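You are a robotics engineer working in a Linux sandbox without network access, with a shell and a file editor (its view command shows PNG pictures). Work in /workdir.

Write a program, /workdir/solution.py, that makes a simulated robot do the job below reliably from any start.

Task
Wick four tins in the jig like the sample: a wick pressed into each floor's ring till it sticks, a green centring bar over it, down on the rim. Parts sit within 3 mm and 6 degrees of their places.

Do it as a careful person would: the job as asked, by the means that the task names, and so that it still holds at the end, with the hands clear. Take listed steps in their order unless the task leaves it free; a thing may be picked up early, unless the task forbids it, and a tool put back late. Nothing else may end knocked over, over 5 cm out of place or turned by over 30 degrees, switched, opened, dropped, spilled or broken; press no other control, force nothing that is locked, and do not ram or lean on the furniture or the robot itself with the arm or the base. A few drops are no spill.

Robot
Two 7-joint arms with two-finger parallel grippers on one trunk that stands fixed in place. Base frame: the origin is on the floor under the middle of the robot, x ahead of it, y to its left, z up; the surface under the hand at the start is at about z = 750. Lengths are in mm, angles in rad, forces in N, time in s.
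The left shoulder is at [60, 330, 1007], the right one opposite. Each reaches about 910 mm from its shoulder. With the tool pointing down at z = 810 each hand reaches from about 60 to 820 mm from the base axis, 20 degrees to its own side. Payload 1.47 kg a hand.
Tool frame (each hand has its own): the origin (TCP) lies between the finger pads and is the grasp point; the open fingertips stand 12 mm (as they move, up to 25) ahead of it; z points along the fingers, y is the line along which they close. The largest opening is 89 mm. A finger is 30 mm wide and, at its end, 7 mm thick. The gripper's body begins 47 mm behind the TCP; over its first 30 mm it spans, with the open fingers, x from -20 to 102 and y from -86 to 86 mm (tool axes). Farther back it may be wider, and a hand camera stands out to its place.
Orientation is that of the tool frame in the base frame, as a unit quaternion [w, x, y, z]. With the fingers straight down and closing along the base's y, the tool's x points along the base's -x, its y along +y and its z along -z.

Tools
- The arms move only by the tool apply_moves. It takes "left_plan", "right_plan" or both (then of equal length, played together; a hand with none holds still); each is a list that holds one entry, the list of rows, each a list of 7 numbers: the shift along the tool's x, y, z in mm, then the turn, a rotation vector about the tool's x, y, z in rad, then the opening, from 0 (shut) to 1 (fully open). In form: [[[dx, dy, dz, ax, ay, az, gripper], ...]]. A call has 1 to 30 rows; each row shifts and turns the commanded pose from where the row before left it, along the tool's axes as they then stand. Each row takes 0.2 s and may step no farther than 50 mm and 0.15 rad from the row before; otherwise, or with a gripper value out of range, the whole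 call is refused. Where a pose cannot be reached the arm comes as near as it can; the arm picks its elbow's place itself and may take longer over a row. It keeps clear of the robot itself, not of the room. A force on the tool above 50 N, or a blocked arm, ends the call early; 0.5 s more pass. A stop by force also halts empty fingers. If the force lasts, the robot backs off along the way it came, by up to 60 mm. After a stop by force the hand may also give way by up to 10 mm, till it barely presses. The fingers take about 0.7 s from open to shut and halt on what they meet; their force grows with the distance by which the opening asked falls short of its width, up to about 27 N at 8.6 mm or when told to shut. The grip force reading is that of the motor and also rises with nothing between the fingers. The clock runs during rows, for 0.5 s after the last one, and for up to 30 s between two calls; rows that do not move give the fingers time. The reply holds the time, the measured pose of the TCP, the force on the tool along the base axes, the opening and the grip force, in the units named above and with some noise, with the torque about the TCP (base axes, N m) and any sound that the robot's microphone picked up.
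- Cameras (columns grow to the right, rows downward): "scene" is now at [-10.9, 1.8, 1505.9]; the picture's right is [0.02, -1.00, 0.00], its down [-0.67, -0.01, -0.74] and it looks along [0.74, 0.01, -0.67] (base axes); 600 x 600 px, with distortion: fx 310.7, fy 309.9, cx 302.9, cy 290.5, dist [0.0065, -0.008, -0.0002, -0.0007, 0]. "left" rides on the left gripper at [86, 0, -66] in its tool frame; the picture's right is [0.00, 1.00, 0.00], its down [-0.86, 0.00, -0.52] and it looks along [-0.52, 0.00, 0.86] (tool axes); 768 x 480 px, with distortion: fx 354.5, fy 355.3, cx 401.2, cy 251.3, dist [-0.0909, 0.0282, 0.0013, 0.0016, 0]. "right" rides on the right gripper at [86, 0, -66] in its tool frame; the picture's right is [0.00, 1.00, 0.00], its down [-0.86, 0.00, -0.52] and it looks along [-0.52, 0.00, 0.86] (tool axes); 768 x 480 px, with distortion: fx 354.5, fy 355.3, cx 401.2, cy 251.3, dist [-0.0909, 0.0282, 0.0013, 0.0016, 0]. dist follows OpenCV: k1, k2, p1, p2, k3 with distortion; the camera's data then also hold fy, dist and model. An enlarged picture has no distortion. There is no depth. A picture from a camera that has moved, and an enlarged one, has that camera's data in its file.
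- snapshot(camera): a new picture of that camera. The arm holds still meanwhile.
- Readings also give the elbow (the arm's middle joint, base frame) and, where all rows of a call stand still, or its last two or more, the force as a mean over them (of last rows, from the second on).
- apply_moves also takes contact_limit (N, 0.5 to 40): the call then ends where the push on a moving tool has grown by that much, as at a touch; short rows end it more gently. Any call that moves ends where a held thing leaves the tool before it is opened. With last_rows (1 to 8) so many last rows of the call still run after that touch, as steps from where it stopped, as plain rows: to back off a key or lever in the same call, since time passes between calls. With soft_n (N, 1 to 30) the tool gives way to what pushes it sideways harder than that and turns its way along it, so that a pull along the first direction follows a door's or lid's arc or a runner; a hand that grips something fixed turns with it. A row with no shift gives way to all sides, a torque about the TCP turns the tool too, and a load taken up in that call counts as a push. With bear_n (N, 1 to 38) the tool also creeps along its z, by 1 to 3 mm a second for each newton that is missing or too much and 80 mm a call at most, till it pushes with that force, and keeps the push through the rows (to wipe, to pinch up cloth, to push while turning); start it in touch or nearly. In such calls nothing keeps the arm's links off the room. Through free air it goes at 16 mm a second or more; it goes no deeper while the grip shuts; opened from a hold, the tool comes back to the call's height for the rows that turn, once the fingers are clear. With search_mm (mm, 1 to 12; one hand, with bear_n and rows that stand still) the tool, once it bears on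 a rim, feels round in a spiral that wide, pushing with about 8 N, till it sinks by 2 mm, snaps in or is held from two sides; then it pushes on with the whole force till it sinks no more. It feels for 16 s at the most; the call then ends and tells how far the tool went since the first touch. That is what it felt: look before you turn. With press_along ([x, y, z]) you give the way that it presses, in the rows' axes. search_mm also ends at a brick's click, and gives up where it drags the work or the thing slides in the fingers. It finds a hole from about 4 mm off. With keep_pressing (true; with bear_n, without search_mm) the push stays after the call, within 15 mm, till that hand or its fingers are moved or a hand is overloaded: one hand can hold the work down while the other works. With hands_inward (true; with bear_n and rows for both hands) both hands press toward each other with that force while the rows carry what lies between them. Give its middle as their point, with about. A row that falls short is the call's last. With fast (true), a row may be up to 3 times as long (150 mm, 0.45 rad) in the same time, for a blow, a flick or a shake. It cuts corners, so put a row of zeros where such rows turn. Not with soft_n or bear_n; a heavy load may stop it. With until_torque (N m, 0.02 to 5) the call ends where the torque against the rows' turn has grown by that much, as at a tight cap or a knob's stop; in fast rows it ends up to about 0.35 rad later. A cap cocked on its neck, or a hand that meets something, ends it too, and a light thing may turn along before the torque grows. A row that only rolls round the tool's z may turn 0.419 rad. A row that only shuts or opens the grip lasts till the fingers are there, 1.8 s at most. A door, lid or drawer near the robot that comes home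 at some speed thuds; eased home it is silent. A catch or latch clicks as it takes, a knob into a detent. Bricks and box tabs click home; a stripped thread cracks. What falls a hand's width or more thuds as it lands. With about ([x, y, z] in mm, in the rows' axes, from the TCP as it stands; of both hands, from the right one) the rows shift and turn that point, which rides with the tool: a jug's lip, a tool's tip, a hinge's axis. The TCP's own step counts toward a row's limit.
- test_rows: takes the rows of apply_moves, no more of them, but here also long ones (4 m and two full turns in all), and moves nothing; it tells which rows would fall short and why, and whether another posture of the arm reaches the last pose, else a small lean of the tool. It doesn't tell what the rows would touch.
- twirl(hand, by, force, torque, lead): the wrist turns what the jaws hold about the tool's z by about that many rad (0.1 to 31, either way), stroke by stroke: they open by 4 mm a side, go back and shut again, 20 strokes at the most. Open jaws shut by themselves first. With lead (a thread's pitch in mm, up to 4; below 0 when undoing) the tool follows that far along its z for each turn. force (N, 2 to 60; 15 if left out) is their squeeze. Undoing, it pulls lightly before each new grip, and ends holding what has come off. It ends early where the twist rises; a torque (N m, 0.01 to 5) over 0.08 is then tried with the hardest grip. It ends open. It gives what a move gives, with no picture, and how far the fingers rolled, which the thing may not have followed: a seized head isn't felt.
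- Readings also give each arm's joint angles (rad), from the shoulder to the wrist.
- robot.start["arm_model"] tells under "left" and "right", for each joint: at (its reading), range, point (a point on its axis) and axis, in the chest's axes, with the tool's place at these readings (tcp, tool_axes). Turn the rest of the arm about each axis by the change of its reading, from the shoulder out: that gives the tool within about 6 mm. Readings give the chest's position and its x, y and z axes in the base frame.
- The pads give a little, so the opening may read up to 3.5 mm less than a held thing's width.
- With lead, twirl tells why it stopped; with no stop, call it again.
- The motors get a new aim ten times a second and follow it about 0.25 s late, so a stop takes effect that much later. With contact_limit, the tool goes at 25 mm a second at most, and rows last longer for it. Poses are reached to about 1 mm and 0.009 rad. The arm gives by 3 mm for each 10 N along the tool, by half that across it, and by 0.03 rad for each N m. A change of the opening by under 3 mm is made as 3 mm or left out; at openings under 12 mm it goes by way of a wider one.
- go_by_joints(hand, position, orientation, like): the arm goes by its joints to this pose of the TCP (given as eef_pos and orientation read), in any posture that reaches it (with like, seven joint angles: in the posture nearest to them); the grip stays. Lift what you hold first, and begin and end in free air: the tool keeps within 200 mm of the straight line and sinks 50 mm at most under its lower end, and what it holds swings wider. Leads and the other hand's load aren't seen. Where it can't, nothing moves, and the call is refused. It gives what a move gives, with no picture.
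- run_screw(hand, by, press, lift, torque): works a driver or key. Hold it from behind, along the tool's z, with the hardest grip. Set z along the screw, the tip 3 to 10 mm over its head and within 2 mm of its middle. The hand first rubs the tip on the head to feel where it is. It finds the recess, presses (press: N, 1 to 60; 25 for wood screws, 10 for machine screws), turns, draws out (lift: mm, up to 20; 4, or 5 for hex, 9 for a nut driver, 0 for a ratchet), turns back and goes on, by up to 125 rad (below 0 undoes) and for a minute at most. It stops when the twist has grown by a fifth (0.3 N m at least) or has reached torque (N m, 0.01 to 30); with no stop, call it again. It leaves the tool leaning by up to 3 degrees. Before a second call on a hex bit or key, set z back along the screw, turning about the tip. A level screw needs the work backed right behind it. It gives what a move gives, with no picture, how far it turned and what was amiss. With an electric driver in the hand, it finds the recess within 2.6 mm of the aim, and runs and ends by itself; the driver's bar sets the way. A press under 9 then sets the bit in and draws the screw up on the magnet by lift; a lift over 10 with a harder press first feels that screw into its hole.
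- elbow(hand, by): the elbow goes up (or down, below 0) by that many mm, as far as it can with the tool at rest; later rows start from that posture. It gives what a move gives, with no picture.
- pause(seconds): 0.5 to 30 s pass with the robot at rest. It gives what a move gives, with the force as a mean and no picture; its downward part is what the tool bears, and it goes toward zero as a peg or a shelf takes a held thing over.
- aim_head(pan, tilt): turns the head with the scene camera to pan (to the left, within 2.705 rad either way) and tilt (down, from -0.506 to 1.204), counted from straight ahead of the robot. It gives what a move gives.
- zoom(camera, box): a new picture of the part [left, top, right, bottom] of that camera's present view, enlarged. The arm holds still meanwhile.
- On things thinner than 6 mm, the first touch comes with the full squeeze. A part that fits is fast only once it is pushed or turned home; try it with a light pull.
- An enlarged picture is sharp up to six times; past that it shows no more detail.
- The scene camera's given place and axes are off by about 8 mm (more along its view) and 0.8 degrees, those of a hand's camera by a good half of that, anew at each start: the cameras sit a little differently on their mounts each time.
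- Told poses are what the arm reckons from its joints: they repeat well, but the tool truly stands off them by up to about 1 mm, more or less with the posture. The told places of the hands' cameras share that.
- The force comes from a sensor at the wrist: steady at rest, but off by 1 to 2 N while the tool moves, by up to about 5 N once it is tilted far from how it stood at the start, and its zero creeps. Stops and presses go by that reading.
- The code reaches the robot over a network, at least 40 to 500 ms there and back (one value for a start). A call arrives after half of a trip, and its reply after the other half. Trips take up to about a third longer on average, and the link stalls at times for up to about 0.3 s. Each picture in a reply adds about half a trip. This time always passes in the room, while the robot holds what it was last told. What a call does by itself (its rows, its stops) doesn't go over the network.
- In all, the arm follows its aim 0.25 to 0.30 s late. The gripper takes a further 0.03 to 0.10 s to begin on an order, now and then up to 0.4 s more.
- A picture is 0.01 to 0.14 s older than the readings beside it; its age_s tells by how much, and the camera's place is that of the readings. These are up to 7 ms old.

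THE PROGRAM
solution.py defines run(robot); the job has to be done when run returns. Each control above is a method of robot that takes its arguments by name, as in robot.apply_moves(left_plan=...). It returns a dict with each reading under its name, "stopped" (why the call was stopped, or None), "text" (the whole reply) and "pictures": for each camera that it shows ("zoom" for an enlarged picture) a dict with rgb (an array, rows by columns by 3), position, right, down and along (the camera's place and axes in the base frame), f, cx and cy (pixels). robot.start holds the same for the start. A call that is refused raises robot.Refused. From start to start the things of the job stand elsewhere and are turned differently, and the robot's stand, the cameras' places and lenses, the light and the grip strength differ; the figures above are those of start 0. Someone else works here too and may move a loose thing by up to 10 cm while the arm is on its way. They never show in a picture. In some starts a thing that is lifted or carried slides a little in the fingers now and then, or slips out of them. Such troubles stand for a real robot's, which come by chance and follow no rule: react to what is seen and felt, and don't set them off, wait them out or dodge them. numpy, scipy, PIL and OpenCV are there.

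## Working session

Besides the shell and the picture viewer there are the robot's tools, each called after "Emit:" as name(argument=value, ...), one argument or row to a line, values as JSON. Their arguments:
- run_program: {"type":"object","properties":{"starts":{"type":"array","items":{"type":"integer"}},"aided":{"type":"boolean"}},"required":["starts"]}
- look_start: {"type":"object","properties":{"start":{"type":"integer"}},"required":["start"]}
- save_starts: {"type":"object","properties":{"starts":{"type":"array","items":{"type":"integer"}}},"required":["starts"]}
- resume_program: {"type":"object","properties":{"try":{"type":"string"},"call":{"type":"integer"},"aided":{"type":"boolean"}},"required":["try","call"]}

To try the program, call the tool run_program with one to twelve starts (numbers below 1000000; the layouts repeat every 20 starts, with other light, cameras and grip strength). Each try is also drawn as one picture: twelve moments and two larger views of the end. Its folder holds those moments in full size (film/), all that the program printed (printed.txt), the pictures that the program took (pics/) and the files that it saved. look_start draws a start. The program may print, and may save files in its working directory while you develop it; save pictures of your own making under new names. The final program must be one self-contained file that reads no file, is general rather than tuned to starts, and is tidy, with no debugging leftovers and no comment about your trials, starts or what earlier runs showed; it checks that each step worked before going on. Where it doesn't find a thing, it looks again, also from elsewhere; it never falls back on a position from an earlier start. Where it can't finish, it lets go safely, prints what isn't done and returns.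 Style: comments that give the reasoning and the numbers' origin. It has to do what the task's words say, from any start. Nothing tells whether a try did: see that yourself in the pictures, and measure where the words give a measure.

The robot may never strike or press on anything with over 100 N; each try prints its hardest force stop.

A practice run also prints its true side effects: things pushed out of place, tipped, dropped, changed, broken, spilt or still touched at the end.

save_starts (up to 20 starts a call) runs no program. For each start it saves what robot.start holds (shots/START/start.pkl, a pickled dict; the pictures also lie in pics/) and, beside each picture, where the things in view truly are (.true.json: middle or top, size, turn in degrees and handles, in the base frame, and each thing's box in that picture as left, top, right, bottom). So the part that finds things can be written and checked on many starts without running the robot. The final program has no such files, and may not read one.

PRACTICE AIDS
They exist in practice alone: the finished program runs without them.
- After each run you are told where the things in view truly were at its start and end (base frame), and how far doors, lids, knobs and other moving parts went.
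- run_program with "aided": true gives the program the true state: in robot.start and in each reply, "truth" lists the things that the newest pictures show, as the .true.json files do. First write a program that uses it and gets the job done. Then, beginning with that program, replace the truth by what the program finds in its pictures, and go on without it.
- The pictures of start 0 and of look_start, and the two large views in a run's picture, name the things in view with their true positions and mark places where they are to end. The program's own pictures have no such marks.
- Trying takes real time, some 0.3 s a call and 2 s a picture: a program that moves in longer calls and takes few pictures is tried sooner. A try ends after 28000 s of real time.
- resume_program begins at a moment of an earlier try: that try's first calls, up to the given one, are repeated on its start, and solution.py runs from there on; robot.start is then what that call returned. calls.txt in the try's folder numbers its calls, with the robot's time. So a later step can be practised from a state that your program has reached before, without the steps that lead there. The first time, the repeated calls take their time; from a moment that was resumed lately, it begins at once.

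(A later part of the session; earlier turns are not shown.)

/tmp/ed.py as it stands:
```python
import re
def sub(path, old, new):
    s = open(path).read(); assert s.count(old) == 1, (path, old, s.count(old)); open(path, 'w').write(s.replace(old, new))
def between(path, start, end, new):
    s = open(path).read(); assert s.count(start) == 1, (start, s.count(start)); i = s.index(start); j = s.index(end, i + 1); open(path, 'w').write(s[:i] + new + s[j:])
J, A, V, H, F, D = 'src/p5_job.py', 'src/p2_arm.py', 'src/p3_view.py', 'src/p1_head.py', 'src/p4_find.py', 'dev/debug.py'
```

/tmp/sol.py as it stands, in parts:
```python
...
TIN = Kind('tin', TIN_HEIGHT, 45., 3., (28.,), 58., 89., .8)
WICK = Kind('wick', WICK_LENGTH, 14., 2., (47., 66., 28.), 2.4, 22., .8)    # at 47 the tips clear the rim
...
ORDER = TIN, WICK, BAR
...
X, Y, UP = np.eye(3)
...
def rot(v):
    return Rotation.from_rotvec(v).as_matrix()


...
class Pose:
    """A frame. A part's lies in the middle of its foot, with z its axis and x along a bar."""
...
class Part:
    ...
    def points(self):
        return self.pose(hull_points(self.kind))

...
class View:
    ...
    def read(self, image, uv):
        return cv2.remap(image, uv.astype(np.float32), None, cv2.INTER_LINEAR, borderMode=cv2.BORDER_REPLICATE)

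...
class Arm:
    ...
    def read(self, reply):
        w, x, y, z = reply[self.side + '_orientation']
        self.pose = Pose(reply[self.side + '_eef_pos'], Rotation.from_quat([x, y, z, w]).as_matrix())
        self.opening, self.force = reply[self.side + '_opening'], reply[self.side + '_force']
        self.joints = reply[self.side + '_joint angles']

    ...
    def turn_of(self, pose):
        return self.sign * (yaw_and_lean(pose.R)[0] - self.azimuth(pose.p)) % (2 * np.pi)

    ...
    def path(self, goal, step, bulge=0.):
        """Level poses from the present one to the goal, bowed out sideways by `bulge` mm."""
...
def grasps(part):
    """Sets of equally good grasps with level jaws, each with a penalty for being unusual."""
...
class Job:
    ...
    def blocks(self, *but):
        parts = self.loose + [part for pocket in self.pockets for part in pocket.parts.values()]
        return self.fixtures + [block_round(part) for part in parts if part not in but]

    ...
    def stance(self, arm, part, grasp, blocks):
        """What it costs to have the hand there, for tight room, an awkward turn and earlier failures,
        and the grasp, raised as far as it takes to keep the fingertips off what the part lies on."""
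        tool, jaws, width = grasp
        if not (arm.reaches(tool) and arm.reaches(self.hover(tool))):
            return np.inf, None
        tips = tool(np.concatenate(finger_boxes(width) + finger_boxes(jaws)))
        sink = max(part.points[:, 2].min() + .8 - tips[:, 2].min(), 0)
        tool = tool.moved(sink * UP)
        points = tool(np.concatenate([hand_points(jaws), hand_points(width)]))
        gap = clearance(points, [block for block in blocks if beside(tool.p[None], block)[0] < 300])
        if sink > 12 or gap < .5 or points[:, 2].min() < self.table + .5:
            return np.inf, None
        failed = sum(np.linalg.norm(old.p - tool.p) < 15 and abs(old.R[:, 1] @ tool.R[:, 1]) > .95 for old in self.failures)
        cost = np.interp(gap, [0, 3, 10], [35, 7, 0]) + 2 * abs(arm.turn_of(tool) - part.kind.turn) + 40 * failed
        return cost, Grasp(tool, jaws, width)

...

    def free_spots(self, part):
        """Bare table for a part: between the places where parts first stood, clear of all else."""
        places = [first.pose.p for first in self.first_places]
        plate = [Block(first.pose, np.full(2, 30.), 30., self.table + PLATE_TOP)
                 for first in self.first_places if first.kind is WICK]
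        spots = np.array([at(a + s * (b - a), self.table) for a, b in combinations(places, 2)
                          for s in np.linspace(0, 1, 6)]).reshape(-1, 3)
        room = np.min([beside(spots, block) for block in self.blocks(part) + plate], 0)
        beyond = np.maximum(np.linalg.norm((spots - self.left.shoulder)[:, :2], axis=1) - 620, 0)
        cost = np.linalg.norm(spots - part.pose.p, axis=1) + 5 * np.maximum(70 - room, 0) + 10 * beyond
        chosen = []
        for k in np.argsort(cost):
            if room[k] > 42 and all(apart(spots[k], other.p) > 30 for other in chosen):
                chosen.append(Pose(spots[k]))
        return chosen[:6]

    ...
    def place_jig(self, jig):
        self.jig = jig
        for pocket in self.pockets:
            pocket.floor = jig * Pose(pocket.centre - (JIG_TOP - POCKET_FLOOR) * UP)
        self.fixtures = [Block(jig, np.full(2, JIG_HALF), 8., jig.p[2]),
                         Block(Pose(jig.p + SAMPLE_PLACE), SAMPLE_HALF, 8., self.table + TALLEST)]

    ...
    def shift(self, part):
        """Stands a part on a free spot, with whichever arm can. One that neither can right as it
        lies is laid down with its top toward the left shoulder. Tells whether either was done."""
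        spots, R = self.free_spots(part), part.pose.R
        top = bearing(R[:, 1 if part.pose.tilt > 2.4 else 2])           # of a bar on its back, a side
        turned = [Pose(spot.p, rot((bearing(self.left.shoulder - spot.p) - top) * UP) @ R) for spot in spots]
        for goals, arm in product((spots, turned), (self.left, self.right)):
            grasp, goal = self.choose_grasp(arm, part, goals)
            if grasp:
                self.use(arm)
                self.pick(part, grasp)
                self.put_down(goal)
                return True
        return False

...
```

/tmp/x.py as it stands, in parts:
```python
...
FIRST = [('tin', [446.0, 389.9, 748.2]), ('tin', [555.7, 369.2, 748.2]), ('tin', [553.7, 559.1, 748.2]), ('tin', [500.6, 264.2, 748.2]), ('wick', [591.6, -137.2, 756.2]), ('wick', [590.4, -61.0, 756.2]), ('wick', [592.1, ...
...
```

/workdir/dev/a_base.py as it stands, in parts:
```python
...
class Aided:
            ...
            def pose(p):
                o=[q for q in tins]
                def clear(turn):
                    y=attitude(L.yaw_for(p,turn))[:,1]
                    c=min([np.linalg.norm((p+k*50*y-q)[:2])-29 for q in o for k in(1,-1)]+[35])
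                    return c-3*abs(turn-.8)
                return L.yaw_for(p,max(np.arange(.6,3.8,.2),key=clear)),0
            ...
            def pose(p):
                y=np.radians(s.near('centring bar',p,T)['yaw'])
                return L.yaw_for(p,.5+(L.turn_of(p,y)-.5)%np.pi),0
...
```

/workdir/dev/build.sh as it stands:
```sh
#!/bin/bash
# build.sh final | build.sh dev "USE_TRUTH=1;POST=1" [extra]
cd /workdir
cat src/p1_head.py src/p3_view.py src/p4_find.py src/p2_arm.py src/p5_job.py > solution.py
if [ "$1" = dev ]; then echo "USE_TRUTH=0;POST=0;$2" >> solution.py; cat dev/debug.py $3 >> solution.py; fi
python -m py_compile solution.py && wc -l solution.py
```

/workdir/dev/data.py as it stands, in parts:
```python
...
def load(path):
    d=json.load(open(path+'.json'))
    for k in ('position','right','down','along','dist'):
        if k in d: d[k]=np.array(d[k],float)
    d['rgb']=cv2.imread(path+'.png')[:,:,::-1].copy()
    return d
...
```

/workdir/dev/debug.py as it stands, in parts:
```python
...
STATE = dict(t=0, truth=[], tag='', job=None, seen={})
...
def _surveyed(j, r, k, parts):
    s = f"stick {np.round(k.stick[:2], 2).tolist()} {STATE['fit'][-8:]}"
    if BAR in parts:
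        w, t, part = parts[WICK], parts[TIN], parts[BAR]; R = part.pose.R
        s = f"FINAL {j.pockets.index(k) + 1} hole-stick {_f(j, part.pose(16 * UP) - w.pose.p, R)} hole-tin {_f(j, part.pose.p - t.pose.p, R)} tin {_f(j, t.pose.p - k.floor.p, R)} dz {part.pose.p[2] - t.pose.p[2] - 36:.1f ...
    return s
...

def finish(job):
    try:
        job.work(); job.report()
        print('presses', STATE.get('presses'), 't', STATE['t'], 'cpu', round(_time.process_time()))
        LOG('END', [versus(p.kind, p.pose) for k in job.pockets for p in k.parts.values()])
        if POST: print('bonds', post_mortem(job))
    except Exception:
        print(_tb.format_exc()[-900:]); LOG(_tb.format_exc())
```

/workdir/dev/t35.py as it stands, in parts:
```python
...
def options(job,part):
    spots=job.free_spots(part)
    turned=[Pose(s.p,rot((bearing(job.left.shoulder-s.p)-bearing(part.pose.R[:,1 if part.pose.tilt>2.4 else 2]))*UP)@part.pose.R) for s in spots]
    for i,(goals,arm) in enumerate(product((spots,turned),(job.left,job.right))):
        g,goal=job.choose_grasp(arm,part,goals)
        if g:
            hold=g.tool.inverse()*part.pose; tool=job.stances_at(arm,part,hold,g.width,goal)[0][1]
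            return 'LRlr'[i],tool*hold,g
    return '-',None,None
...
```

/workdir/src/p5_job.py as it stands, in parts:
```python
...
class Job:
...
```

```bash
cd /workdir; python - <<'E'
exec(open('/tmp/ed.py').read())
sub(J, "def free_spots(self, part):", "def free_spots(self, part, wanted=70.):")
sub(J, "5 * np.maximum(70 - room, 0)", "5 * np.maximum(wanted - room, 0)")
sub(J, '''        spots, R = self.free_spots(part), part.pose.R
''', '''        R = part.pose.R
''')
sub(J, '''* UP) @ R) for spot in spots]
        for goals, arm in product((spots, turned), (self.left, self.right)):''', '''* UP) @ R)
                  for spot in self.free_spots(part, 160.)]
        for goals, arm in product((self.free_spots(part), turned), (self.left, self.right)):''')
E
dev/build.sh final; cp solution.py /tmp/sol.py
sed -i 's/@part.pose.R) for s in spots\]/@part.pose.R) for s in job.free_spots(part,160.)]/' dev/t35.py
(timeout 200 python dev/t35.py side 0 50;  timeout 200 python dev/t35.py wick 0 80 | tail -1) & timeout 300 python dev/t35.py down 1 40; wait
```

```text
1663 solution.py
side {'L!': 30, 'lL!': 18, 'R!': 2}
- [  -4. -109.  -14.] 3.23 gap 5 0.8s
- [  92. -113.  -14.] 3.53 gap 11 0.7s
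- [  61. -263.  -14.] 4.74 gap 16 0.4s
down {'LL!': 27, 'lLL!': 3, 'RL!': 1, 'LlL!': 6, '-': 3}
wick {'R!': 6, 'lL!': 33, '-': 13, 'L!': 28}
```

```bash
cd /workdir; python - <<'E'
exec(open('/tmp/ed.py').read())
sub(D, "def finish(job):\n", '''_take = Job.take_stock
def take_stock(self, number):
    """Dev guard: stop when five rounds pass without progress."""
    done = sum(len(k.parts) + k.pressed for k in self.pockets) + STATE.get('drops', 0) * 100
    STATE['idle'] = STATE.get('idle', 0) + 1 if done == STATE.get('done') else 0; STATE['done'] = done
    if STATE['idle'] > 5: raise RuntimeError('no progress')
    return _take(self, number)
Job.take_stock = take_stock

def finish(job):
''')
E
grep -n "#40[0-9] \|#47[0-2] " runs/066_start18/log.txt | cut -c1-90 | tail -5; python dev/resume.py 066_start18 406 > /tmp/x.py; dev/build.sh dev "" /tmp/x.py
```

```text
469:    #405 l t=595.6 n=3 at=[584.3, 355.0, 889.1] F=[0.0, -0.1, -0.7] op=15.9 tl=[13, -5
471:    #406 l t=596.6 n=1 at=[584.4, 355.1, 888.8] F=[0.0, -0.1, -0.7] op=15.9 tl=[12, -8
473:    #408 l t=602.3 n=24 at=[533.6, 552.3, 935.2] F=[-0.6, 1.4, -0.7] op=0.0 tl=[476, 2
474:    #409 PIC scan
535:    #471 r t=730.0 n=30 at=[231.0, -559.7, 1082.7] F=[-0.3, -0.3, -0.6] op=0.0 tl=[3, 
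1843 solution.py
```

Emit:
resume_program(
  try="066_start18",
  call=406,
  aided=true,
)

```text
start 18: the program ran to its end; ended at 1479 s after 573 calls; force stops 0; side effects: none; picture: runs/067_start18/film.png
truly, at the start (base frame, mm): wicking jig middle [615.0, 190.0, 761.0], turned -90.0 degrees; candle tin middle [640.0, 528.0, 771.0], turned 144.0 degrees; tabbed wick middle [630.0, 17.0, 796.0], turned -86.0 degrees; centring bar middle [478.0, 67.0, 758.0], turned 87.0 degrees; candle tin middle [535.0, 477.0, 771.0], turned -157.0 degrees; tabbed wick middle [633.0, -21.0, 796.0], turned -86.0 degrees; centring bar middle [467.0, 307.0, 758.0], turned -43.0 degrees; candle tin middle [441.0, 408.0, 771.0], turned 11.0 degrees; tabbed wick middle [636.0, -59.0, 796.0], turned -86.0 degrees; centring bar middle [545.0, -75.0, 758.0], turned 175.0 degrees; candle tin middle [611.0, 364.0, 771.0], turned 82.0 degrees; tabbed wick middle [639.0, -97.0, 796.0], turned -86.0 degrees; centring bar middle [532.0, -149.0, 758.0], turned -86.0 degrees; sample board middle [793.0, 328.0, 793.0], turned -97.0 degrees; wick plate middle [632.0, -40.0, 754.0], turned -86.0 degrees; record card middle [798.0, 514.0, 751.0], turned -88.0 degrees
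truly, at the end (base frame, mm): wicking jig middle [615.0, 190.0, 761.0], turned -90.0 degrees; candle tin middle [662.0, 237.0, 783.0], turned 114.0 degrees; centring bar middle [567.0, 238.0, 806.0], turned 90.0 degrees; candle tin middle [567.0, 237.0, 783.0], turned 177.0 degrees; tabbed wick middle [600.0, 372.0, 754.0], turned -12.0 degrees; centring bar middle [663.0, 237.0, 806.0], turned -91.0 degrees; candle tin middle [662.0, 142.0, 783.0], turned -19.0 degrees; centring bar middle [662.0, 143.0, 806.0], turned -90.0 degrees; candle tin middle [567.0, 141.0, 783.0], turned 62.0 degrees; tabbed wick middle [662.0, 142.0, 803.0], turned -68.0 degrees; centring bar middle [532.0, -149.0, 758.0], turned -86.0 degrees; wick plate middle [632.0, -39.0, 754.0], turned -86.0 degrees; metal sheet middle [829.0, -88.0, 751.0], turned -93.0 degrees
truly, parts that move: spray button slides from 0 (shut) to 4 (open) mm: -0 at the start, -0 to -0 on the way, -0 at the end
Not done: wick 4, bar 4
presses  2+ 3+ cp |1- 1+ |2+ |3+ t 1479.0 cpu 304
```

```bash
cd /workdir; grep -v "^    #" runs/067_start18/log.txt | grep -E "wick \[.*tilt [1-9][0-9]|choose_grasp wick.*None|^!!|change_post|^shift" | head -20 | cut -c1-200; cat > /tmp/q.py <<'E'
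import sys,pickle,glob,json,re; sys.path.insert(0,'/tmp')
from sol import *
class R: pass
r=R(); r.start=pickle.load(open('/workdir/shots/18/start.pkl','rb')); job=Job(r)
job.table=748.2; job.place_jig(Pose([615,190,770.2]))
exec(re.search(r'^FIRST.*$',open('/tmp/x.py').read(),re.M).group(0))
job.first_places=[Part({k.name: k for k in ORDER}[n], Pose(p)) for n, p in FIRST]
for k in job.pockets: k.parts[TIN]=Part(TIN,k.floor)
part=Part(WICK,Pose([578.9,340.5,753.8],rot(.98*UP)@rot(1.6*Y))); job.loose=[part]
print([s.p for s in job.free_spots(part,160)], part.points[:,2].min())
for pen,opts in sorted(grasps(part),key=cost_of)[:8]:
    for g in opts: print(pen, g.tool.p.round(), job.left.turn_of(g.tool), job.stance(job.left,part,g,job.blocks(part))[0])
print([b for b in job.fixtures][1].pose.p)
E
python /tmp/q.py
```

```text
        [wick [578.6 340.  754. ] tilt 91.6 err [-0.1 -0.6 -1.1] truetilt 95] 0.81
choose_grasp wick (0.1s): None
choose_grasp wick (0.0s): None
choose_grasp wick (0.1s): None
choose_grasp wick (0.0s): None
shift wick (0.2s): 
  loose [wick [578.7 340.3 753.7] tilt 91.6 err [ 0.  -0.2 -1.3] truetilt 95] 0.81
choose_grasp wick (0.1s): None
choose_grasp wick (0.0s): None
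choose_grasp wick (0.1s): None
choose_grasp wick (0.0s): None
shift wick (0.3s): 
change_posture left
  loose [wick [579.1 340.4 754.2] tilt 92.4 err [ 0.2 -0.  -1.4] truetilt 95] 0.81
choose_grasp wick (0.1s): None
choose_grasp wick (0.0s): None
choose_grasp wick (0.1s): None
choose_grasp wick (0.0s): None
shift wick (0.3s): 
  loose [wick [578.7 340.  754.4] tilt 91.8 err [-0.1 -0.5 -0.8] truetilt 95] 0.82
[array([571.08, 440.08, 748.2 ]), array([521.5 , 443.64, 748.2 ]), array([478.94, 436.22, 748.2 ]), array([560.84, 480.68, 748.2 ]), array([600.62, 504.74, 748.2 ]), array([441.5, 408.5, 748.2])] 746.9029421390136
4.440892098500626e-15 [605. 380. 770.] 4.030996425515205 inf
4.440892098500626e-15 [605. 380. 770.] 0.8894037719254126 inf
5.9999999999999964 [604. 377. 770.] 4.034825496900767 inf
5.9999999999999964 [607. 382. 770.] 0.8855983341055444 inf
6.00000000000001 [607. 382. 770.] 4.027190987695338 inf
6.00000000000001 [604. 377. 770.] 0.8932328433109737 inf
8.000000000000004 [605. 380. 770.] 4.030996425515205 inf
8.000000000000004 [605. 380. 770.] 0.8894037719254126 inf
[815.  265.  770.2]
```

```bash
cd /workdir; python - <<'E'
exec(open('/tmp/ed.py').read())
sub(J, "sink = max(part.points[:, 2].min() + .8 - tips[:, 2].min(), 0)", "sink = max(max(part.points[:, 2].min(), self.table) + .8 - tips[:, 2].min(), 0)")
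E
dev/build.sh final; cp solution.py /tmp/sol.py; python /tmp/q.py | tail -9 | head -3; tail -3 runs/067_start18/calls.txt; grep "    #" runs/067_start18/log.txt | tail -2 | cut -c1-100; ls -la --time-style=full-iso runs/067_start18/pics | sed -n '4p;$p' | cut -c30-; ls runs/067_start18/pics | wc -l; uptime; ps aux --sort=-%cpu | head -4 | cut -c1-150; df -h /workdir | tail -1; du -sh runs
```

```text
1663 solution.py
4.440892098500626e-15 [605. 380. 770.] 4.030996425515205 6.461992851030411
4.440892098500626e-15 [605. 380. 770.] 0.8894037719254126 0.1788075438508252
5.9999999999999964 [604. 377. 770.] 4.034825496900767 6.469650993801535
977 1476.1 s test_rows
978 1479.0 s apply_moves
979 1479.1 s snapshot
    #570 r t=1479.0 n=7 at=[490.7, -285.5, 939.2] F=[0.0, -0.6, 1.4] op=0.0 tl=[511, 49] M=[0.05, 0.
    #571 PIC scan
76 1970-01-01 00:00:00.000000000 +0000 1001_left.json
65 1970-01-01 00:00:00.000000000 +0000 998_left.png
346
 14:15:53 up 15:30,  0 users,  load average: 0.35, 0.38, 0.43
USER       PID %CPU %MEM    VSZ   RSS TTY      STAT START   TIME COMMAND
root         1  0.3  0.3  67124 14492 ?        S<Ll Dec26   3:26 /process_api --firecracker-init --addr 0.0.0.0:2024 --max-ws-buffer-size 32768 --bloc
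root      5708  0.3  0.0      0     0 ?        I    03:10   2:12 [kdamond.0]
/dev/vda        252G  8.0G   74G  10% /
6.5G	runs
```

```bash
cd /workdir; python - <<'E'
exec(open('/tmp/ed.py').read())
sub(D, "def finish(job):\n", '''if globals().get('ONLY_TIDY'):
    Job.can_do = lambda *a: (_ for _ in ()).throw(RuntimeError('tidy over'))

def finish(job):
''')
E
dev/build.sh dev "ONLY_TIDY=1" /tmp/x.py
```

```text
1846 solution.py
```

Emit:
resume_program(
  try="066_start18",
  call=406,
  aided=true,
)

```text
start 18: the program ran to its end; ended at 1581 s after 528 calls; force stops 0; side effects: none; picture: runs/068_start18/film.png
truly, at the start (base frame, mm): wicking jig middle [615.0, 190.0, 761.0], turned -90.0 degrees; candle tin middle [640.0, 528.0, 771.0], turned 144.0 degrees; tabbed wick middle [630.0, 17.0, 796.0], turned -86.0 degrees; centring bar middle [478.0, 67.0, 758.0], turned 87.0 degrees; candle tin middle [535.0, 477.0, 771.0], turned -157.0 degrees; tabbed wick middle [633.0, -21.0, 796.0], turned -86.0 degrees; centring bar middle [467.0, 307.0, 758.0], turned -43.0 degrees; candle tin middle [441.0, 408.0, 771.0], turned 11.0 degrees; tabbed wick middle [636.0, -59.0, 796.0], turned -86.0 degrees; centring bar middle [545.0, -75.0, 758.0], turned 175.0 degrees; candle tin middle [611.0, 364.0, 771.0], turned 82.0 degrees; tabbed wick middle [639.0, -97.0, 796.0], turned -86.0 degrees; centring bar middle [532.0, -149.0, 758.0], turned -86.0 degrees; sample board middle [793.0, 328.0, 793.0], turned -97.0 degrees; wick plate middle [632.0, -40.0, 754.0], turned -86.0 degrees; record card middle [798.0, 514.0, 751.0], turned -88.0 degrees
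truly, at the end (base frame, mm): wicking jig middle [615.0, 190.0, 761.0], turned -90.0 degrees; tabbed wick middle [555.0, 353.0, 754.0], turned 159.0 degrees; centring bar middle [467.0, 307.0, 758.0], turned -43.0 degrees; candle tin middle [662.0, 142.0, 783.0], turned -18.0 degrees; tabbed wick middle [636.0, -59.0, 796.0], turned -86.0 degrees; centring bar middle [545.0, -75.0, 758.0], turned 175.0 degrees; candle tin middle [567.0, 141.0, 783.0], turned 62.0 degrees; tabbed wick middle [639.0, -97.0, 796.0], turned -86.0 degrees; centring bar middle [532.0, -149.0, 758.0], turned -86.0 degrees; sample board middle [793.0, 328.0, 793.0], turned -97.0 degrees; record card middle [798.0, 514.0, 751.0], turned -88.0 degrees; spray button middle [925.0, 256.0, 854.0], slid to -0.0 (shut 0.0, open 4.0); spray head middle [925.0, 256.0, 801.0], turned -50.0 degrees; spray bottle middle [925.0, 256.0, 790.0], turned -50.0 degrees; jigger middle [923.0, 497.0, 793.0], turned -90.0 degrees; wick plate middle [632.0, -40.0, 754.0], turned -86.0 degrees
truly, parts that move: spray button slides from 0 (shut) to 4 (open) mm: -0 at the start, -0 to -0 on the way, -0 at the end
Looking again, since the left arm stopped in row 8 (left hand): the held thing left the tool.
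Looking again, since the hand met something on its way to the wick.
Looking again, since the hand met something on its way to the wick.
Looking again, since the hand met something on its way to the wick.
Looking again, since the fingers missed the wick.
Looking again, since the hand met something on its way to the wick.
Traceback (most recent call last):
  File "solution.py", line 1819, in finish
    job.work(); job.report()
    ~~~~~~~~^^
  File "solution.py", line 1638, in work
    self.take_stock(number)
    ~~~~~~~~~~~~~~~^^^^^^^^
  File "solution.py", line 1810, in take_stock
    if STATE['idle'] > 5: raise RuntimeError('no progress')
                          ^^^^^^^^^^^^^^^^^^^^^^^^^^^^^^^^^
RuntimeError: no progress
```

```bash
cd /workdir; r=$(ls runs | tail -1); grep -v "^    #" runs/$r/log.txt | grep -E "wick \[.*tilt [1-9][0-9]|choose_grasp wick|^!!|change_post|^shift|^measure" | head -30 | cut -c1-200
```

```text
        [wick [578.2 340.  754.2] tilt 91.8 err [-0.5 -0.6 -0.9] truetilt 95] 0.81
  seated [tin [661.3 237.7 760.2] tilt 0.0 err [ 0.3  0.7 -1.8] truetilt 0] 1.28 [wick [662.1 237.5 763.2] tilt 0.0 err [  62.1 -134.5   47.2] truetilt 95] 0.94
choose_grasp wick (0.2s): left [609.  385.4 778. ] turn 4.02 lean 0.45 jaws 22.0 goal [582.1 353.2 748.2]
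measure wick where it was (0.0s): [wick [578.7 339.3 754.2] tilt 91.8 err [-0.2 -1.1 -0.9] truetilt 95] x=[ 0.55 -0.72  0.01] sup=0.67
measure wick between the fingers (0.0s): [wick [577.5 337.  754.2] tilt 91.8 err [-1.4 -3.4 -0.9] truetilt 95] x=[-1.24 -2.29  0.  ] sup=0.68
!! put_down: the left arm stopped in row 8 (left hand): the held thing left the tool x=[-1.24 -2.29  0.  ] sup=0.68
!! shift wick: the left arm stopped in row 8 (left hand): the held thing left the tool x=[-1.24 -2.29  0.  ] sup=0.68
        [wick [566.9 367.9 754.3] tilt 92.3 err [-0.7 -0.2 -1.2] truetilt 95] 0.80
  seated [tin [661.5 237.5 760.2] tilt 0.0 err [ 0.5  0.5 -1.8] truetilt 0] 1.28 [wick [662.3 237.3 763.2] tilt 0.0 err [  58.3 -141.7   47.2] truetilt 95] 0.92
choose_grasp wick (0.1s): left [617.  383.  777.3] turn 3.34 lean 0.30 jaws 22.0 goal [577.  373.5 748.2]
measure wick where it was (0.0s): [wick [566.9 366.9 754.3] tilt 92.3 err [-0.9 -0.6 -1.2] truetilt 95] x=[-0.02 -1.    0.01] sup=0.70
!! approach wick: the hand met something on its way to the wick x=[-0.02 -1.    0.01] sup=0.70
!! shift wick: the hand met something on its way to the wick x=[-0.02 -1.    0.01] sup=0.70
        [wick [567.6 368.  755.3] tilt 93.5 err [-0.1  0.1 -1.1] truetilt 95] 0.83
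  seated [tin [661.4 237.7 760.2] tilt 0.0 err [ 0.4  0.7 -1.8] truetilt 0] 1.26 [wick [662.1 237.7 763.2] tilt 0.0 err [  58.1 -141.3   47.2] truetilt 95] 0.89
choose_grasp wick (0.1s): left [601.8 378.5 778.2] turn 3.35 lean 0.45 jaws 22.0 goal [577.  373.5 748.2]
measure wick where it was (0.0s): [wick [567.8 367.3 755.3] tilt 93.5 err [-0.  -0.2 -1.1] truetilt 95] x=[ 0.17 -0.69  0.01] sup=0.84
!! approach wick: the hand met something on its way to the wick x=[ 0.17 -0.69  0.01] sup=0.84
!! shift wick: the hand met something on its way to the wick x=[ 0.17 -0.69  0.01] sup=0.84
        [wick [567.9 367.8 755.6] tilt 94.0 err [ 0.2  0.  -1.1] truetilt 95] 0.84
  seated [tin [661.5 237.5 760.2] tilt 0.0 err [ 0.5  0.5 -1.8] truetilt 0] 1.28 [wick [662.2 237.3 763.2] tilt 0.0 err [  58.2 -141.7   47.2] truetilt 95] 0.93
choose_grasp wick (0.1s): left [617.8 383.2 777.8] turn 3.35 lean 0.30 jaws 22.0 goal [577.  373.5 748.2]
measure wick where it was (0.0s): [wick [567.5 367.2 755.6] tilt 94.0 err [-0.4 -0.3 -1.1] truetilt 95] x=[-0.47 -0.67  0.01] sup=0.81
measure wick between the fingers (0.0s): [wick [567.1 367.  755.6] tilt 94.0 err [-0.9 -0.3 -1.1] truetilt 95] x=[-0.41 -0.2   0.  ] sup=0.67
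shift wick (0.5s): 
        [wick [581.4 382.4 755.2] tilt 93.2 err [ 0.4  0.  -0.9] truetilt 95] 0.83
  seated [tin [661.5 237.5 760.2] tilt 0.0 err [ 0.5  0.5 -1.8] truetilt 0] 1.28 [wick [662.2 237.4 763.2] tilt 0.0 err [  99.2 -111.6   47.2] truetilt 95] 0.89
choose_grasp wick (0.2s): left [555.5 334.2 778.2] turn 1.07 lean 0.45 jaws 22.0 goal [577.  373.5 748.2]
measure wick where it was (0.0s): [wick [582.  383.  755.2] tilt 93.2 err [ 1.   0.6 -0.9] truetilt 95] x=[ 0.54  0.58 -0.  ] sup=0.84
!! approach wick: the hand met something on its way to the wick x=[ 0.54  0.58 -0.  ] sup=0.84
```

```bash
cd /workdir; r=068_start18; awk '/^choose_grasp wick/{p=1} /^free_hand|^shift/{p=0} p' runs/$r/log.txt | grep -v PIC | sed -E 's/ M=\[[^]]*\]//; s/ J=\[[^]]*\]//' | cut -c1-190 | head -90
```

```text
choose_grasp wick (0.2s): left [609.  385.4 778. ] turn 4.02 lean 0.45 jaws 22.0 goal [582.1 353.2 748.2]
    #66 r t=721.7 n=30 at=[230.3, -560.0, 1080.2] F=[-0.2, 0.2, 0.0] op=0.0 tl=[-1, -1]  
    #68 l t=728.5 n=30 at=[537.8, 418.0, 878.3] F=[-0.4, -0.8, -0.7] op=21.9 tl=[-332, -140]  
    #69 l t=730.5 n=7 at=[609.2, 385.1, 878.6] F=[-0.4, -0.6, -0.9] op=21.9 tl=[-249, -353]  
measure wick where it was (0.0s): [wick [578.7 339.3 754.2] tilt 91.8 err [-0.2 -1.1 -0.9] truetilt 95] x=[ 0.55 -0.72  0.01] sup=0.67
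    #71 l t=731.6 n=1 at=[610.0, 384.6, 863.8] F=[-0.1, -0.7, -0.8] op=21.9 tl=[-245, -357]  
    #72 l t=735.6 n=5 at=[609.7, 385.0, 779.1] F=[-1.8, -0.8, 2.4] op=21.6 tl=[-243, -356] {'contact_limit': 5} 
measure wick between the fingers (0.0s): [wick [577.5 337.  754.2] tilt 91.8 err [-1.4 -3.4 -0.9] truetilt 95] x=[-1.24 -2.29  0.  ] sup=0.68
    #74 l t=736.9 n=2 at=[608.3, 382.4, 779.1] F=[-0.3, -1.1, 0.9] op=21.9 tl=[-240, -357]  
approach wick (0.1s): 
    #75 l t=738.0 n=1 at=[608.4, 382.3, 778.6] F=[0.4, -1.2, 0.4] op=2.4 tl=[-241, -357]  
    #77 l t=739.4 n=1 at=[608.5, 382.9, 801.1] F=[-0.6, -0.6, -1.0] op=2.4 tl=[-240, -357]  
    #79 l t=741.8 n=25 at=[603.7, 379.7, 820.7] F=[-0.1, 0.3, -0.8] op=0.0 tl=[-14, 6]  stopped in row 8 (left hand): the held thing left the tool; the commanded pose is now the 
!! put_down: the left arm stopped in row 8 (left hand): the held thing left the tool x=[-1.24 -2.29  0.  ] sup=0.68
!! shift wick: the left arm stopped in row 8 (left hand): the held thing left the tool x=[-1.24 -2.29  0.  ] sup=0.68
    #80 l t=743.0 n=3 at=[603.8, 379.8, 878.1] F=[-0.3, -0.2, -0.9] op=0.0 tl=[-14, 8]  
choose_grasp wick (0.1s): left [617.  383.  777.3] turn 3.34 lean 0.30 jaws 22.0 goal [577.  373.5 748.2]
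    #145 r t=862.3 n=30 at=[229.8, -559.8, 1081.1] F=[-0.1, 0.3, 0.1] op=0.0 tl=[0, -3]  
    #147 l t=869.1 n=30 at=[592.8, 394.2, 876.9] F=[-0.2, -0.8, -0.7] op=21.9 tl=[-279, -41]  
    #148 l t=870.2 n=2 at=[617.2, 383.0, 877.5] F=[-0.4, -0.8, -0.8] op=21.9 tl=[-287, -86]  
measure wick where it was (0.0s): [wick [566.9 366.9 754.3] tilt 92.3 err [-0.9 -0.6 -1.2] truetilt 95] x=[-0.02 -1.    0.01] sup=0.70
    #150 l t=871.2 n=1 at=[617.1, 383.0, 862.3] F=[-0.1, -1.3, -0.7] op=21.9 tl=[-286, -90]  
    #151 l t=875.8 n=5 at=[616.0, 383.2, 778.6] F=[-0.3, -1.0, 0.1] op=21.9 tl=[-286, -90] {'contact_limit': 5} stopped in row 5 (left hand): the force on the tool changed by as much as was 
!! approach wick: the hand met something on its way to the wick x=[-0.02 -1.    0.01] sup=0.70
!! shift wick: the hand met something on its way to the wick x=[-0.02 -1.    0.01] sup=0.70
    #152 l t=877.5 n=5 at=[615.9, 383.6, 877.9] F=[0.1, -0.6, -1.3] op=21.9 tl=[-284, -90]  
choose_grasp wick (0.1s): left [601.8 378.5 778.2] turn 3.35 lean 0.45 jaws 22.0 goal [577.  373.5 748.2]
    #217 r t=997.0 n=30 at=[230.8, -559.6, 1082.7] F=[-0.7, -0.2, 0.9] op=0.0 tl=[-3, -6]  
    #219 l t=1003.8 n=30 at=[578.3, 389.4, 877.2] F=[-0.4, -0.7, -0.9] op=21.9 tl=[-411, -60]  
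    #220 l t=1004.9 n=2 at=[601.0, 378.3, 877.2] F=[-0.5, -1.5, -0.6] op=21.9 tl=[-422, -127]  
measure wick where it was (0.0s): [wick [567.8 367.3 755.3] tilt 93.5 err [-0.  -0.2 -1.1] truetilt 95] x=[ 0.17 -0.69  0.01] sup=0.84
    #222 l t=1005.9 n=1 at=[601.8, 378.4, 862.5] F=[-0.1, -1.6, -1.1] op=21.9 tl=[-417, -131]  
    #223 l t=1010.3 n=5 at=[601.1, 378.3, 779.1] F=[-0.3, -1.0, -0.1] op=21.9 tl=[-419, -130] {'contact_limit': 5} stopped in row 5 (left hand): the force on the tool changed by as much as w
!! approach wick: the hand met something on its way to the wick x=[ 0.17 -0.69  0.01] sup=0.84
!! shift wick: the hand met something on its way to the wick x=[ 0.17 -0.69  0.01] sup=0.84
    #224 l t=1012.0 n=5 at=[601.8, 377.9, 878.3] F=[-0.3, -1.3, -1.0] op=21.9 tl=[-420, -128]  
choose_grasp wick (0.1s): left [617.8 383.2 777.8] turn 3.35 lean 0.30 jaws 22.0 goal [577.  373.5 748.2]
    #289 r t=1136.0 n=30 at=[232.2, -559.5, 1084.2] F=[-0.2, -0.1, 0.5] op=0.0 tl=[-6, -8]  
    #291 l t=1142.7 n=30 at=[593.5, 394.6, 876.4] F=[0.0, -1.2, -0.8] op=21.9 tl=[-281, -38]  
    #292 l t=1143.8 n=2 at=[617.7, 383.2, 877.1] F=[0.0, -0.7, -0.9] op=21.9 tl=[-289, -84]  
measure wick where it was (0.0s): [wick [567.5 367.2 755.6] tilt 94.0 err [-0.4 -0.3 -1.1] truetilt 95] x=[-0.47 -0.67  0.01] sup=0.81
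    #294 l t=1144.8 n=1 at=[616.7, 383.4, 861.9] F=[0.1, -1.1, -0.8] op=21.9 tl=[-286, -87]  
    #295 l t=1148.9 n=5 at=[615.9, 384.0, 778.7] F=[-1.1, -1.5, 2.7] op=21.9 tl=[-287, -87] {'contact_limit': 5} 
measure wick between the fingers (0.0s): [wick [567.1 367.  755.6] tilt 94.0 err [-0.9 -0.3 -1.1] truetilt 95] x=[-0.41 -0.2   0.  ] sup=0.67
approach wick (0.1s): 
    #297 l t=1150.1 n=1 at=[615.8, 383.7, 777.9] F=[-0.4, -1.8, 2.0] op=2.7 tl=[-287, -87]  
    #299 l t=1151.5 n=2 at=[616.5, 383.8, 814.7] F=[-0.3, -0.7, -1.0] op=2.7 tl=[-292, -88]  
    #301 l t=1156.7 n=21 at=[586.6, 391.7, 846.1] F=[-1.1, -1.3, -1.0] op=2.7 tl=[-406, -707]  
    #302 l t=1161.8 n=28 at=[586.6, 391.6, 807.2] F=[-1.2, -0.8, -0.2] op=2.7 tl=[-405, -707] {'contact_limit': 3.0} stopped in row 23 (left hand): the force on the tool changed by as much a
    #303 l t=1162.9 n=1 at=[586.6, 391.5, 807.1] F=[-1.1, -1.0, -1.4] op=15.9 tl=[-405, -707]  
    #304 l t=1164.3 n=4 at=[586.8, 391.8, 878.2] F=[-0.6, -1.4, -1.8] op=15.9 tl=[-405, -706]  
put_down (0.3s): 
choose_grasp wick (0.2s): left [555.5 334.2 778.2] turn 1.07 lean 0.45 jaws 22.0 goal [577.  373.5 748.2]
    #369 r t=1285.8 n=30 at=[232.6, -559.3, 1086.6] F=[-0.4, 0.1, 0.6] op=0.0 tl=[-5, -10]  
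    #370 r t=1286.6 n=1 at=[233.0, -560.1, 1085.1] F=[-0.2, 0.2, 0.8] op=0.0 tl=[-7, -10]  
    #372 l t=1290.8 n=16 at=[555.0, 334.6, 877.0] F=[0.1, 0.5, -0.7] op=21.9 tl=[198, 384]  
measure wick where it was (0.0s): [wick [582.  383.  755.2] tilt 93.2 err [ 1.   0.6 -0.9] truetilt 95] x=[ 0.54  0.58 -0.  ] sup=0.84
    #374 l t=1291.9 n=1 at=[554.9, 335.8, 861.9] F=[0.3, 0.4, -0.6] op=21.9 tl=[198, 384]  
    #375 l t=1296.2 n=5 at=[554.6, 335.6, 779.5] F=[0.1, 0.8, 0.6] op=21.9 tl=[198, 384] {'contact_limit': 5} stopped in row 5 (left hand): the force on the tool changed by as much as was as
!! approach wick: the hand met something on its way to the wick x=[ 0.54  0.58 -0.  ] sup=0.84
!! shift wick: the hand met something on its way to the wick x=[ 0.54  0.58 -0.  ] sup=0.84
    #376 l t=1297.9 n=5 at=[554.9, 335.1, 878.1] F=[0.2, 0.7, -0.8] op=21.9 tl=[201, 383]  
choose_grasp wick (0.2s): left [547.7 319.9 777.3] turn 1.10 lean 0.30 jaws 22.0 goal [577.  373.5 748.2]
    #441 r t=1423.7 n=30 at=[234.1, -560.6, 1086.0] F=[0.1, 0.3, 0.8] op=0.0 tl=[-6, -11]  
    #443 l t=1427.6 n=16 at=[546.9, 320.3, 877.7] F=[0.1, 0.0, -0.6] op=21.9 tl=[129, 263]  
measure wick where it was (0.0s): [wick [582. 383. 755.] tilt 93.2 err [ 1.   0.6 -1.1] truetilt 95] x=[0.5  0.41 0.  ] sup=0.82
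    #445 l t=1428.8 n=1 at=[547.3, 320.9, 862.7] F=[0.0, 0.1, -0.6] op=21.9 tl=[132, 261]  
    #446 l t=1433.0 n=5 at=[547.1, 320.5, 778.3] F=[-1.1, -0.9, 3.3] op=21.9 tl=[134, 259] {'contact_limit': 5} 
measure wick between the fingers (0.0s): [wick [582.6 384.  755. ] tilt 93.2 err [ 1.8  1.4 -1.1] truetilt 95] x=[0.59 0.99 0.01] sup=0.63
    #448 l t=1434.2 n=2 at=[548.0, 321.5, 778.7] F=[-1.0, -1.3, 4.2] op=21.9 tl=[130, 267]  
    #449 l t=1435.3 n=2 at=[548.1, 321.5, 778.7] F=[-1.0, -0.9, 4.1] op=21.9 tl=[130, 267]  
    #450 l t=1436.3 n=2 at=[548.8, 321.2, 778.4] F=[-0.9, -0.7, 4.0] op=21.9 tl=[130, 267]  
approach wick (0.1s): 
    #451 l t=1437.6 n=1 at=[549.2, 321.2, 778.3] F=[-0.1, -0.2, 4.8] op=0.0 tl=[132, 267]  
!! shift wick: the fingers missed the wick x=[0.59 0.99 0.01] sup=0.63
    #452 l t=1438.7 n=6 at=[548.5, 321.7, 814.0] F=[0.0, -0.2, -0.9] op=0.0 tl=[131, 265]  stopped in row 3 (left hand): the held thing left the tool; the commanded pose is now the 
choose_grasp wick (0.1s): left [554.2 351.3 777.7] turn 4.35 lean -0.75 jaws 22.0 goal [554.3 385.8 748.2]
    #518 r t=1563.8 n=30 at=[233.0, -559.2, 1086.7] F=[0.1, -0.1, 0.7] op=0.0 tl=[-3, -14]  
    #519 r t=1564.7 n=1 at=[233.2, -560.3, 1085.7] F=[0.3, -0.1, 0.7] op=0.0 tl=[-3, -14]  
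    #521 l t=1571.5 n=30 at=[479.9, 399.0, 877.4] F=[-0.7, 0.7, -0.7] op=21.9 tl=[471, 277]  
    #522 l t=1573.9 n=9 at=[554.7, 351.6, 878.3] F=[-0.3, 0.4, -0.8] op=21.9 tl=[212, 651]  
measure wick where it was (0.0s): [wick [567.1 389.7 755.2] tilt 93.1 err [ 0.3  0.7 -0.8] truetilt 95] x=[0.33 0.19 0.  ] sup=0.71
    #524 l t=1575.0 n=1 at=[554.9, 351.7, 863.1] F=[-0.3, 0.6, -0.5] op=21.9 tl=[214, 649]  
    #525 l t=1579.3 n=5 at=[555.0, 351.3, 778.8] F=[-0.4, 0.5, -0.1] op=21.9 tl=[211, 650] {'contact_limit': 5} stopped in row 5 (left hand): the force on the tool changed by as much as was 
!! approach wick: the hand met something on its way to the wick x=[0.33 0.19 0.  ] sup=0.71
!! shift wick: the hand met something on its way to the wick x=[0.33 0.19 0.  ] sup=0.71
    #526 l t=1581.0 n=5 at=[554.5, 351.3, 878.0] F=[-0.3, 0.3, -0.6] op=21.9 tl=[214, 647]  
```

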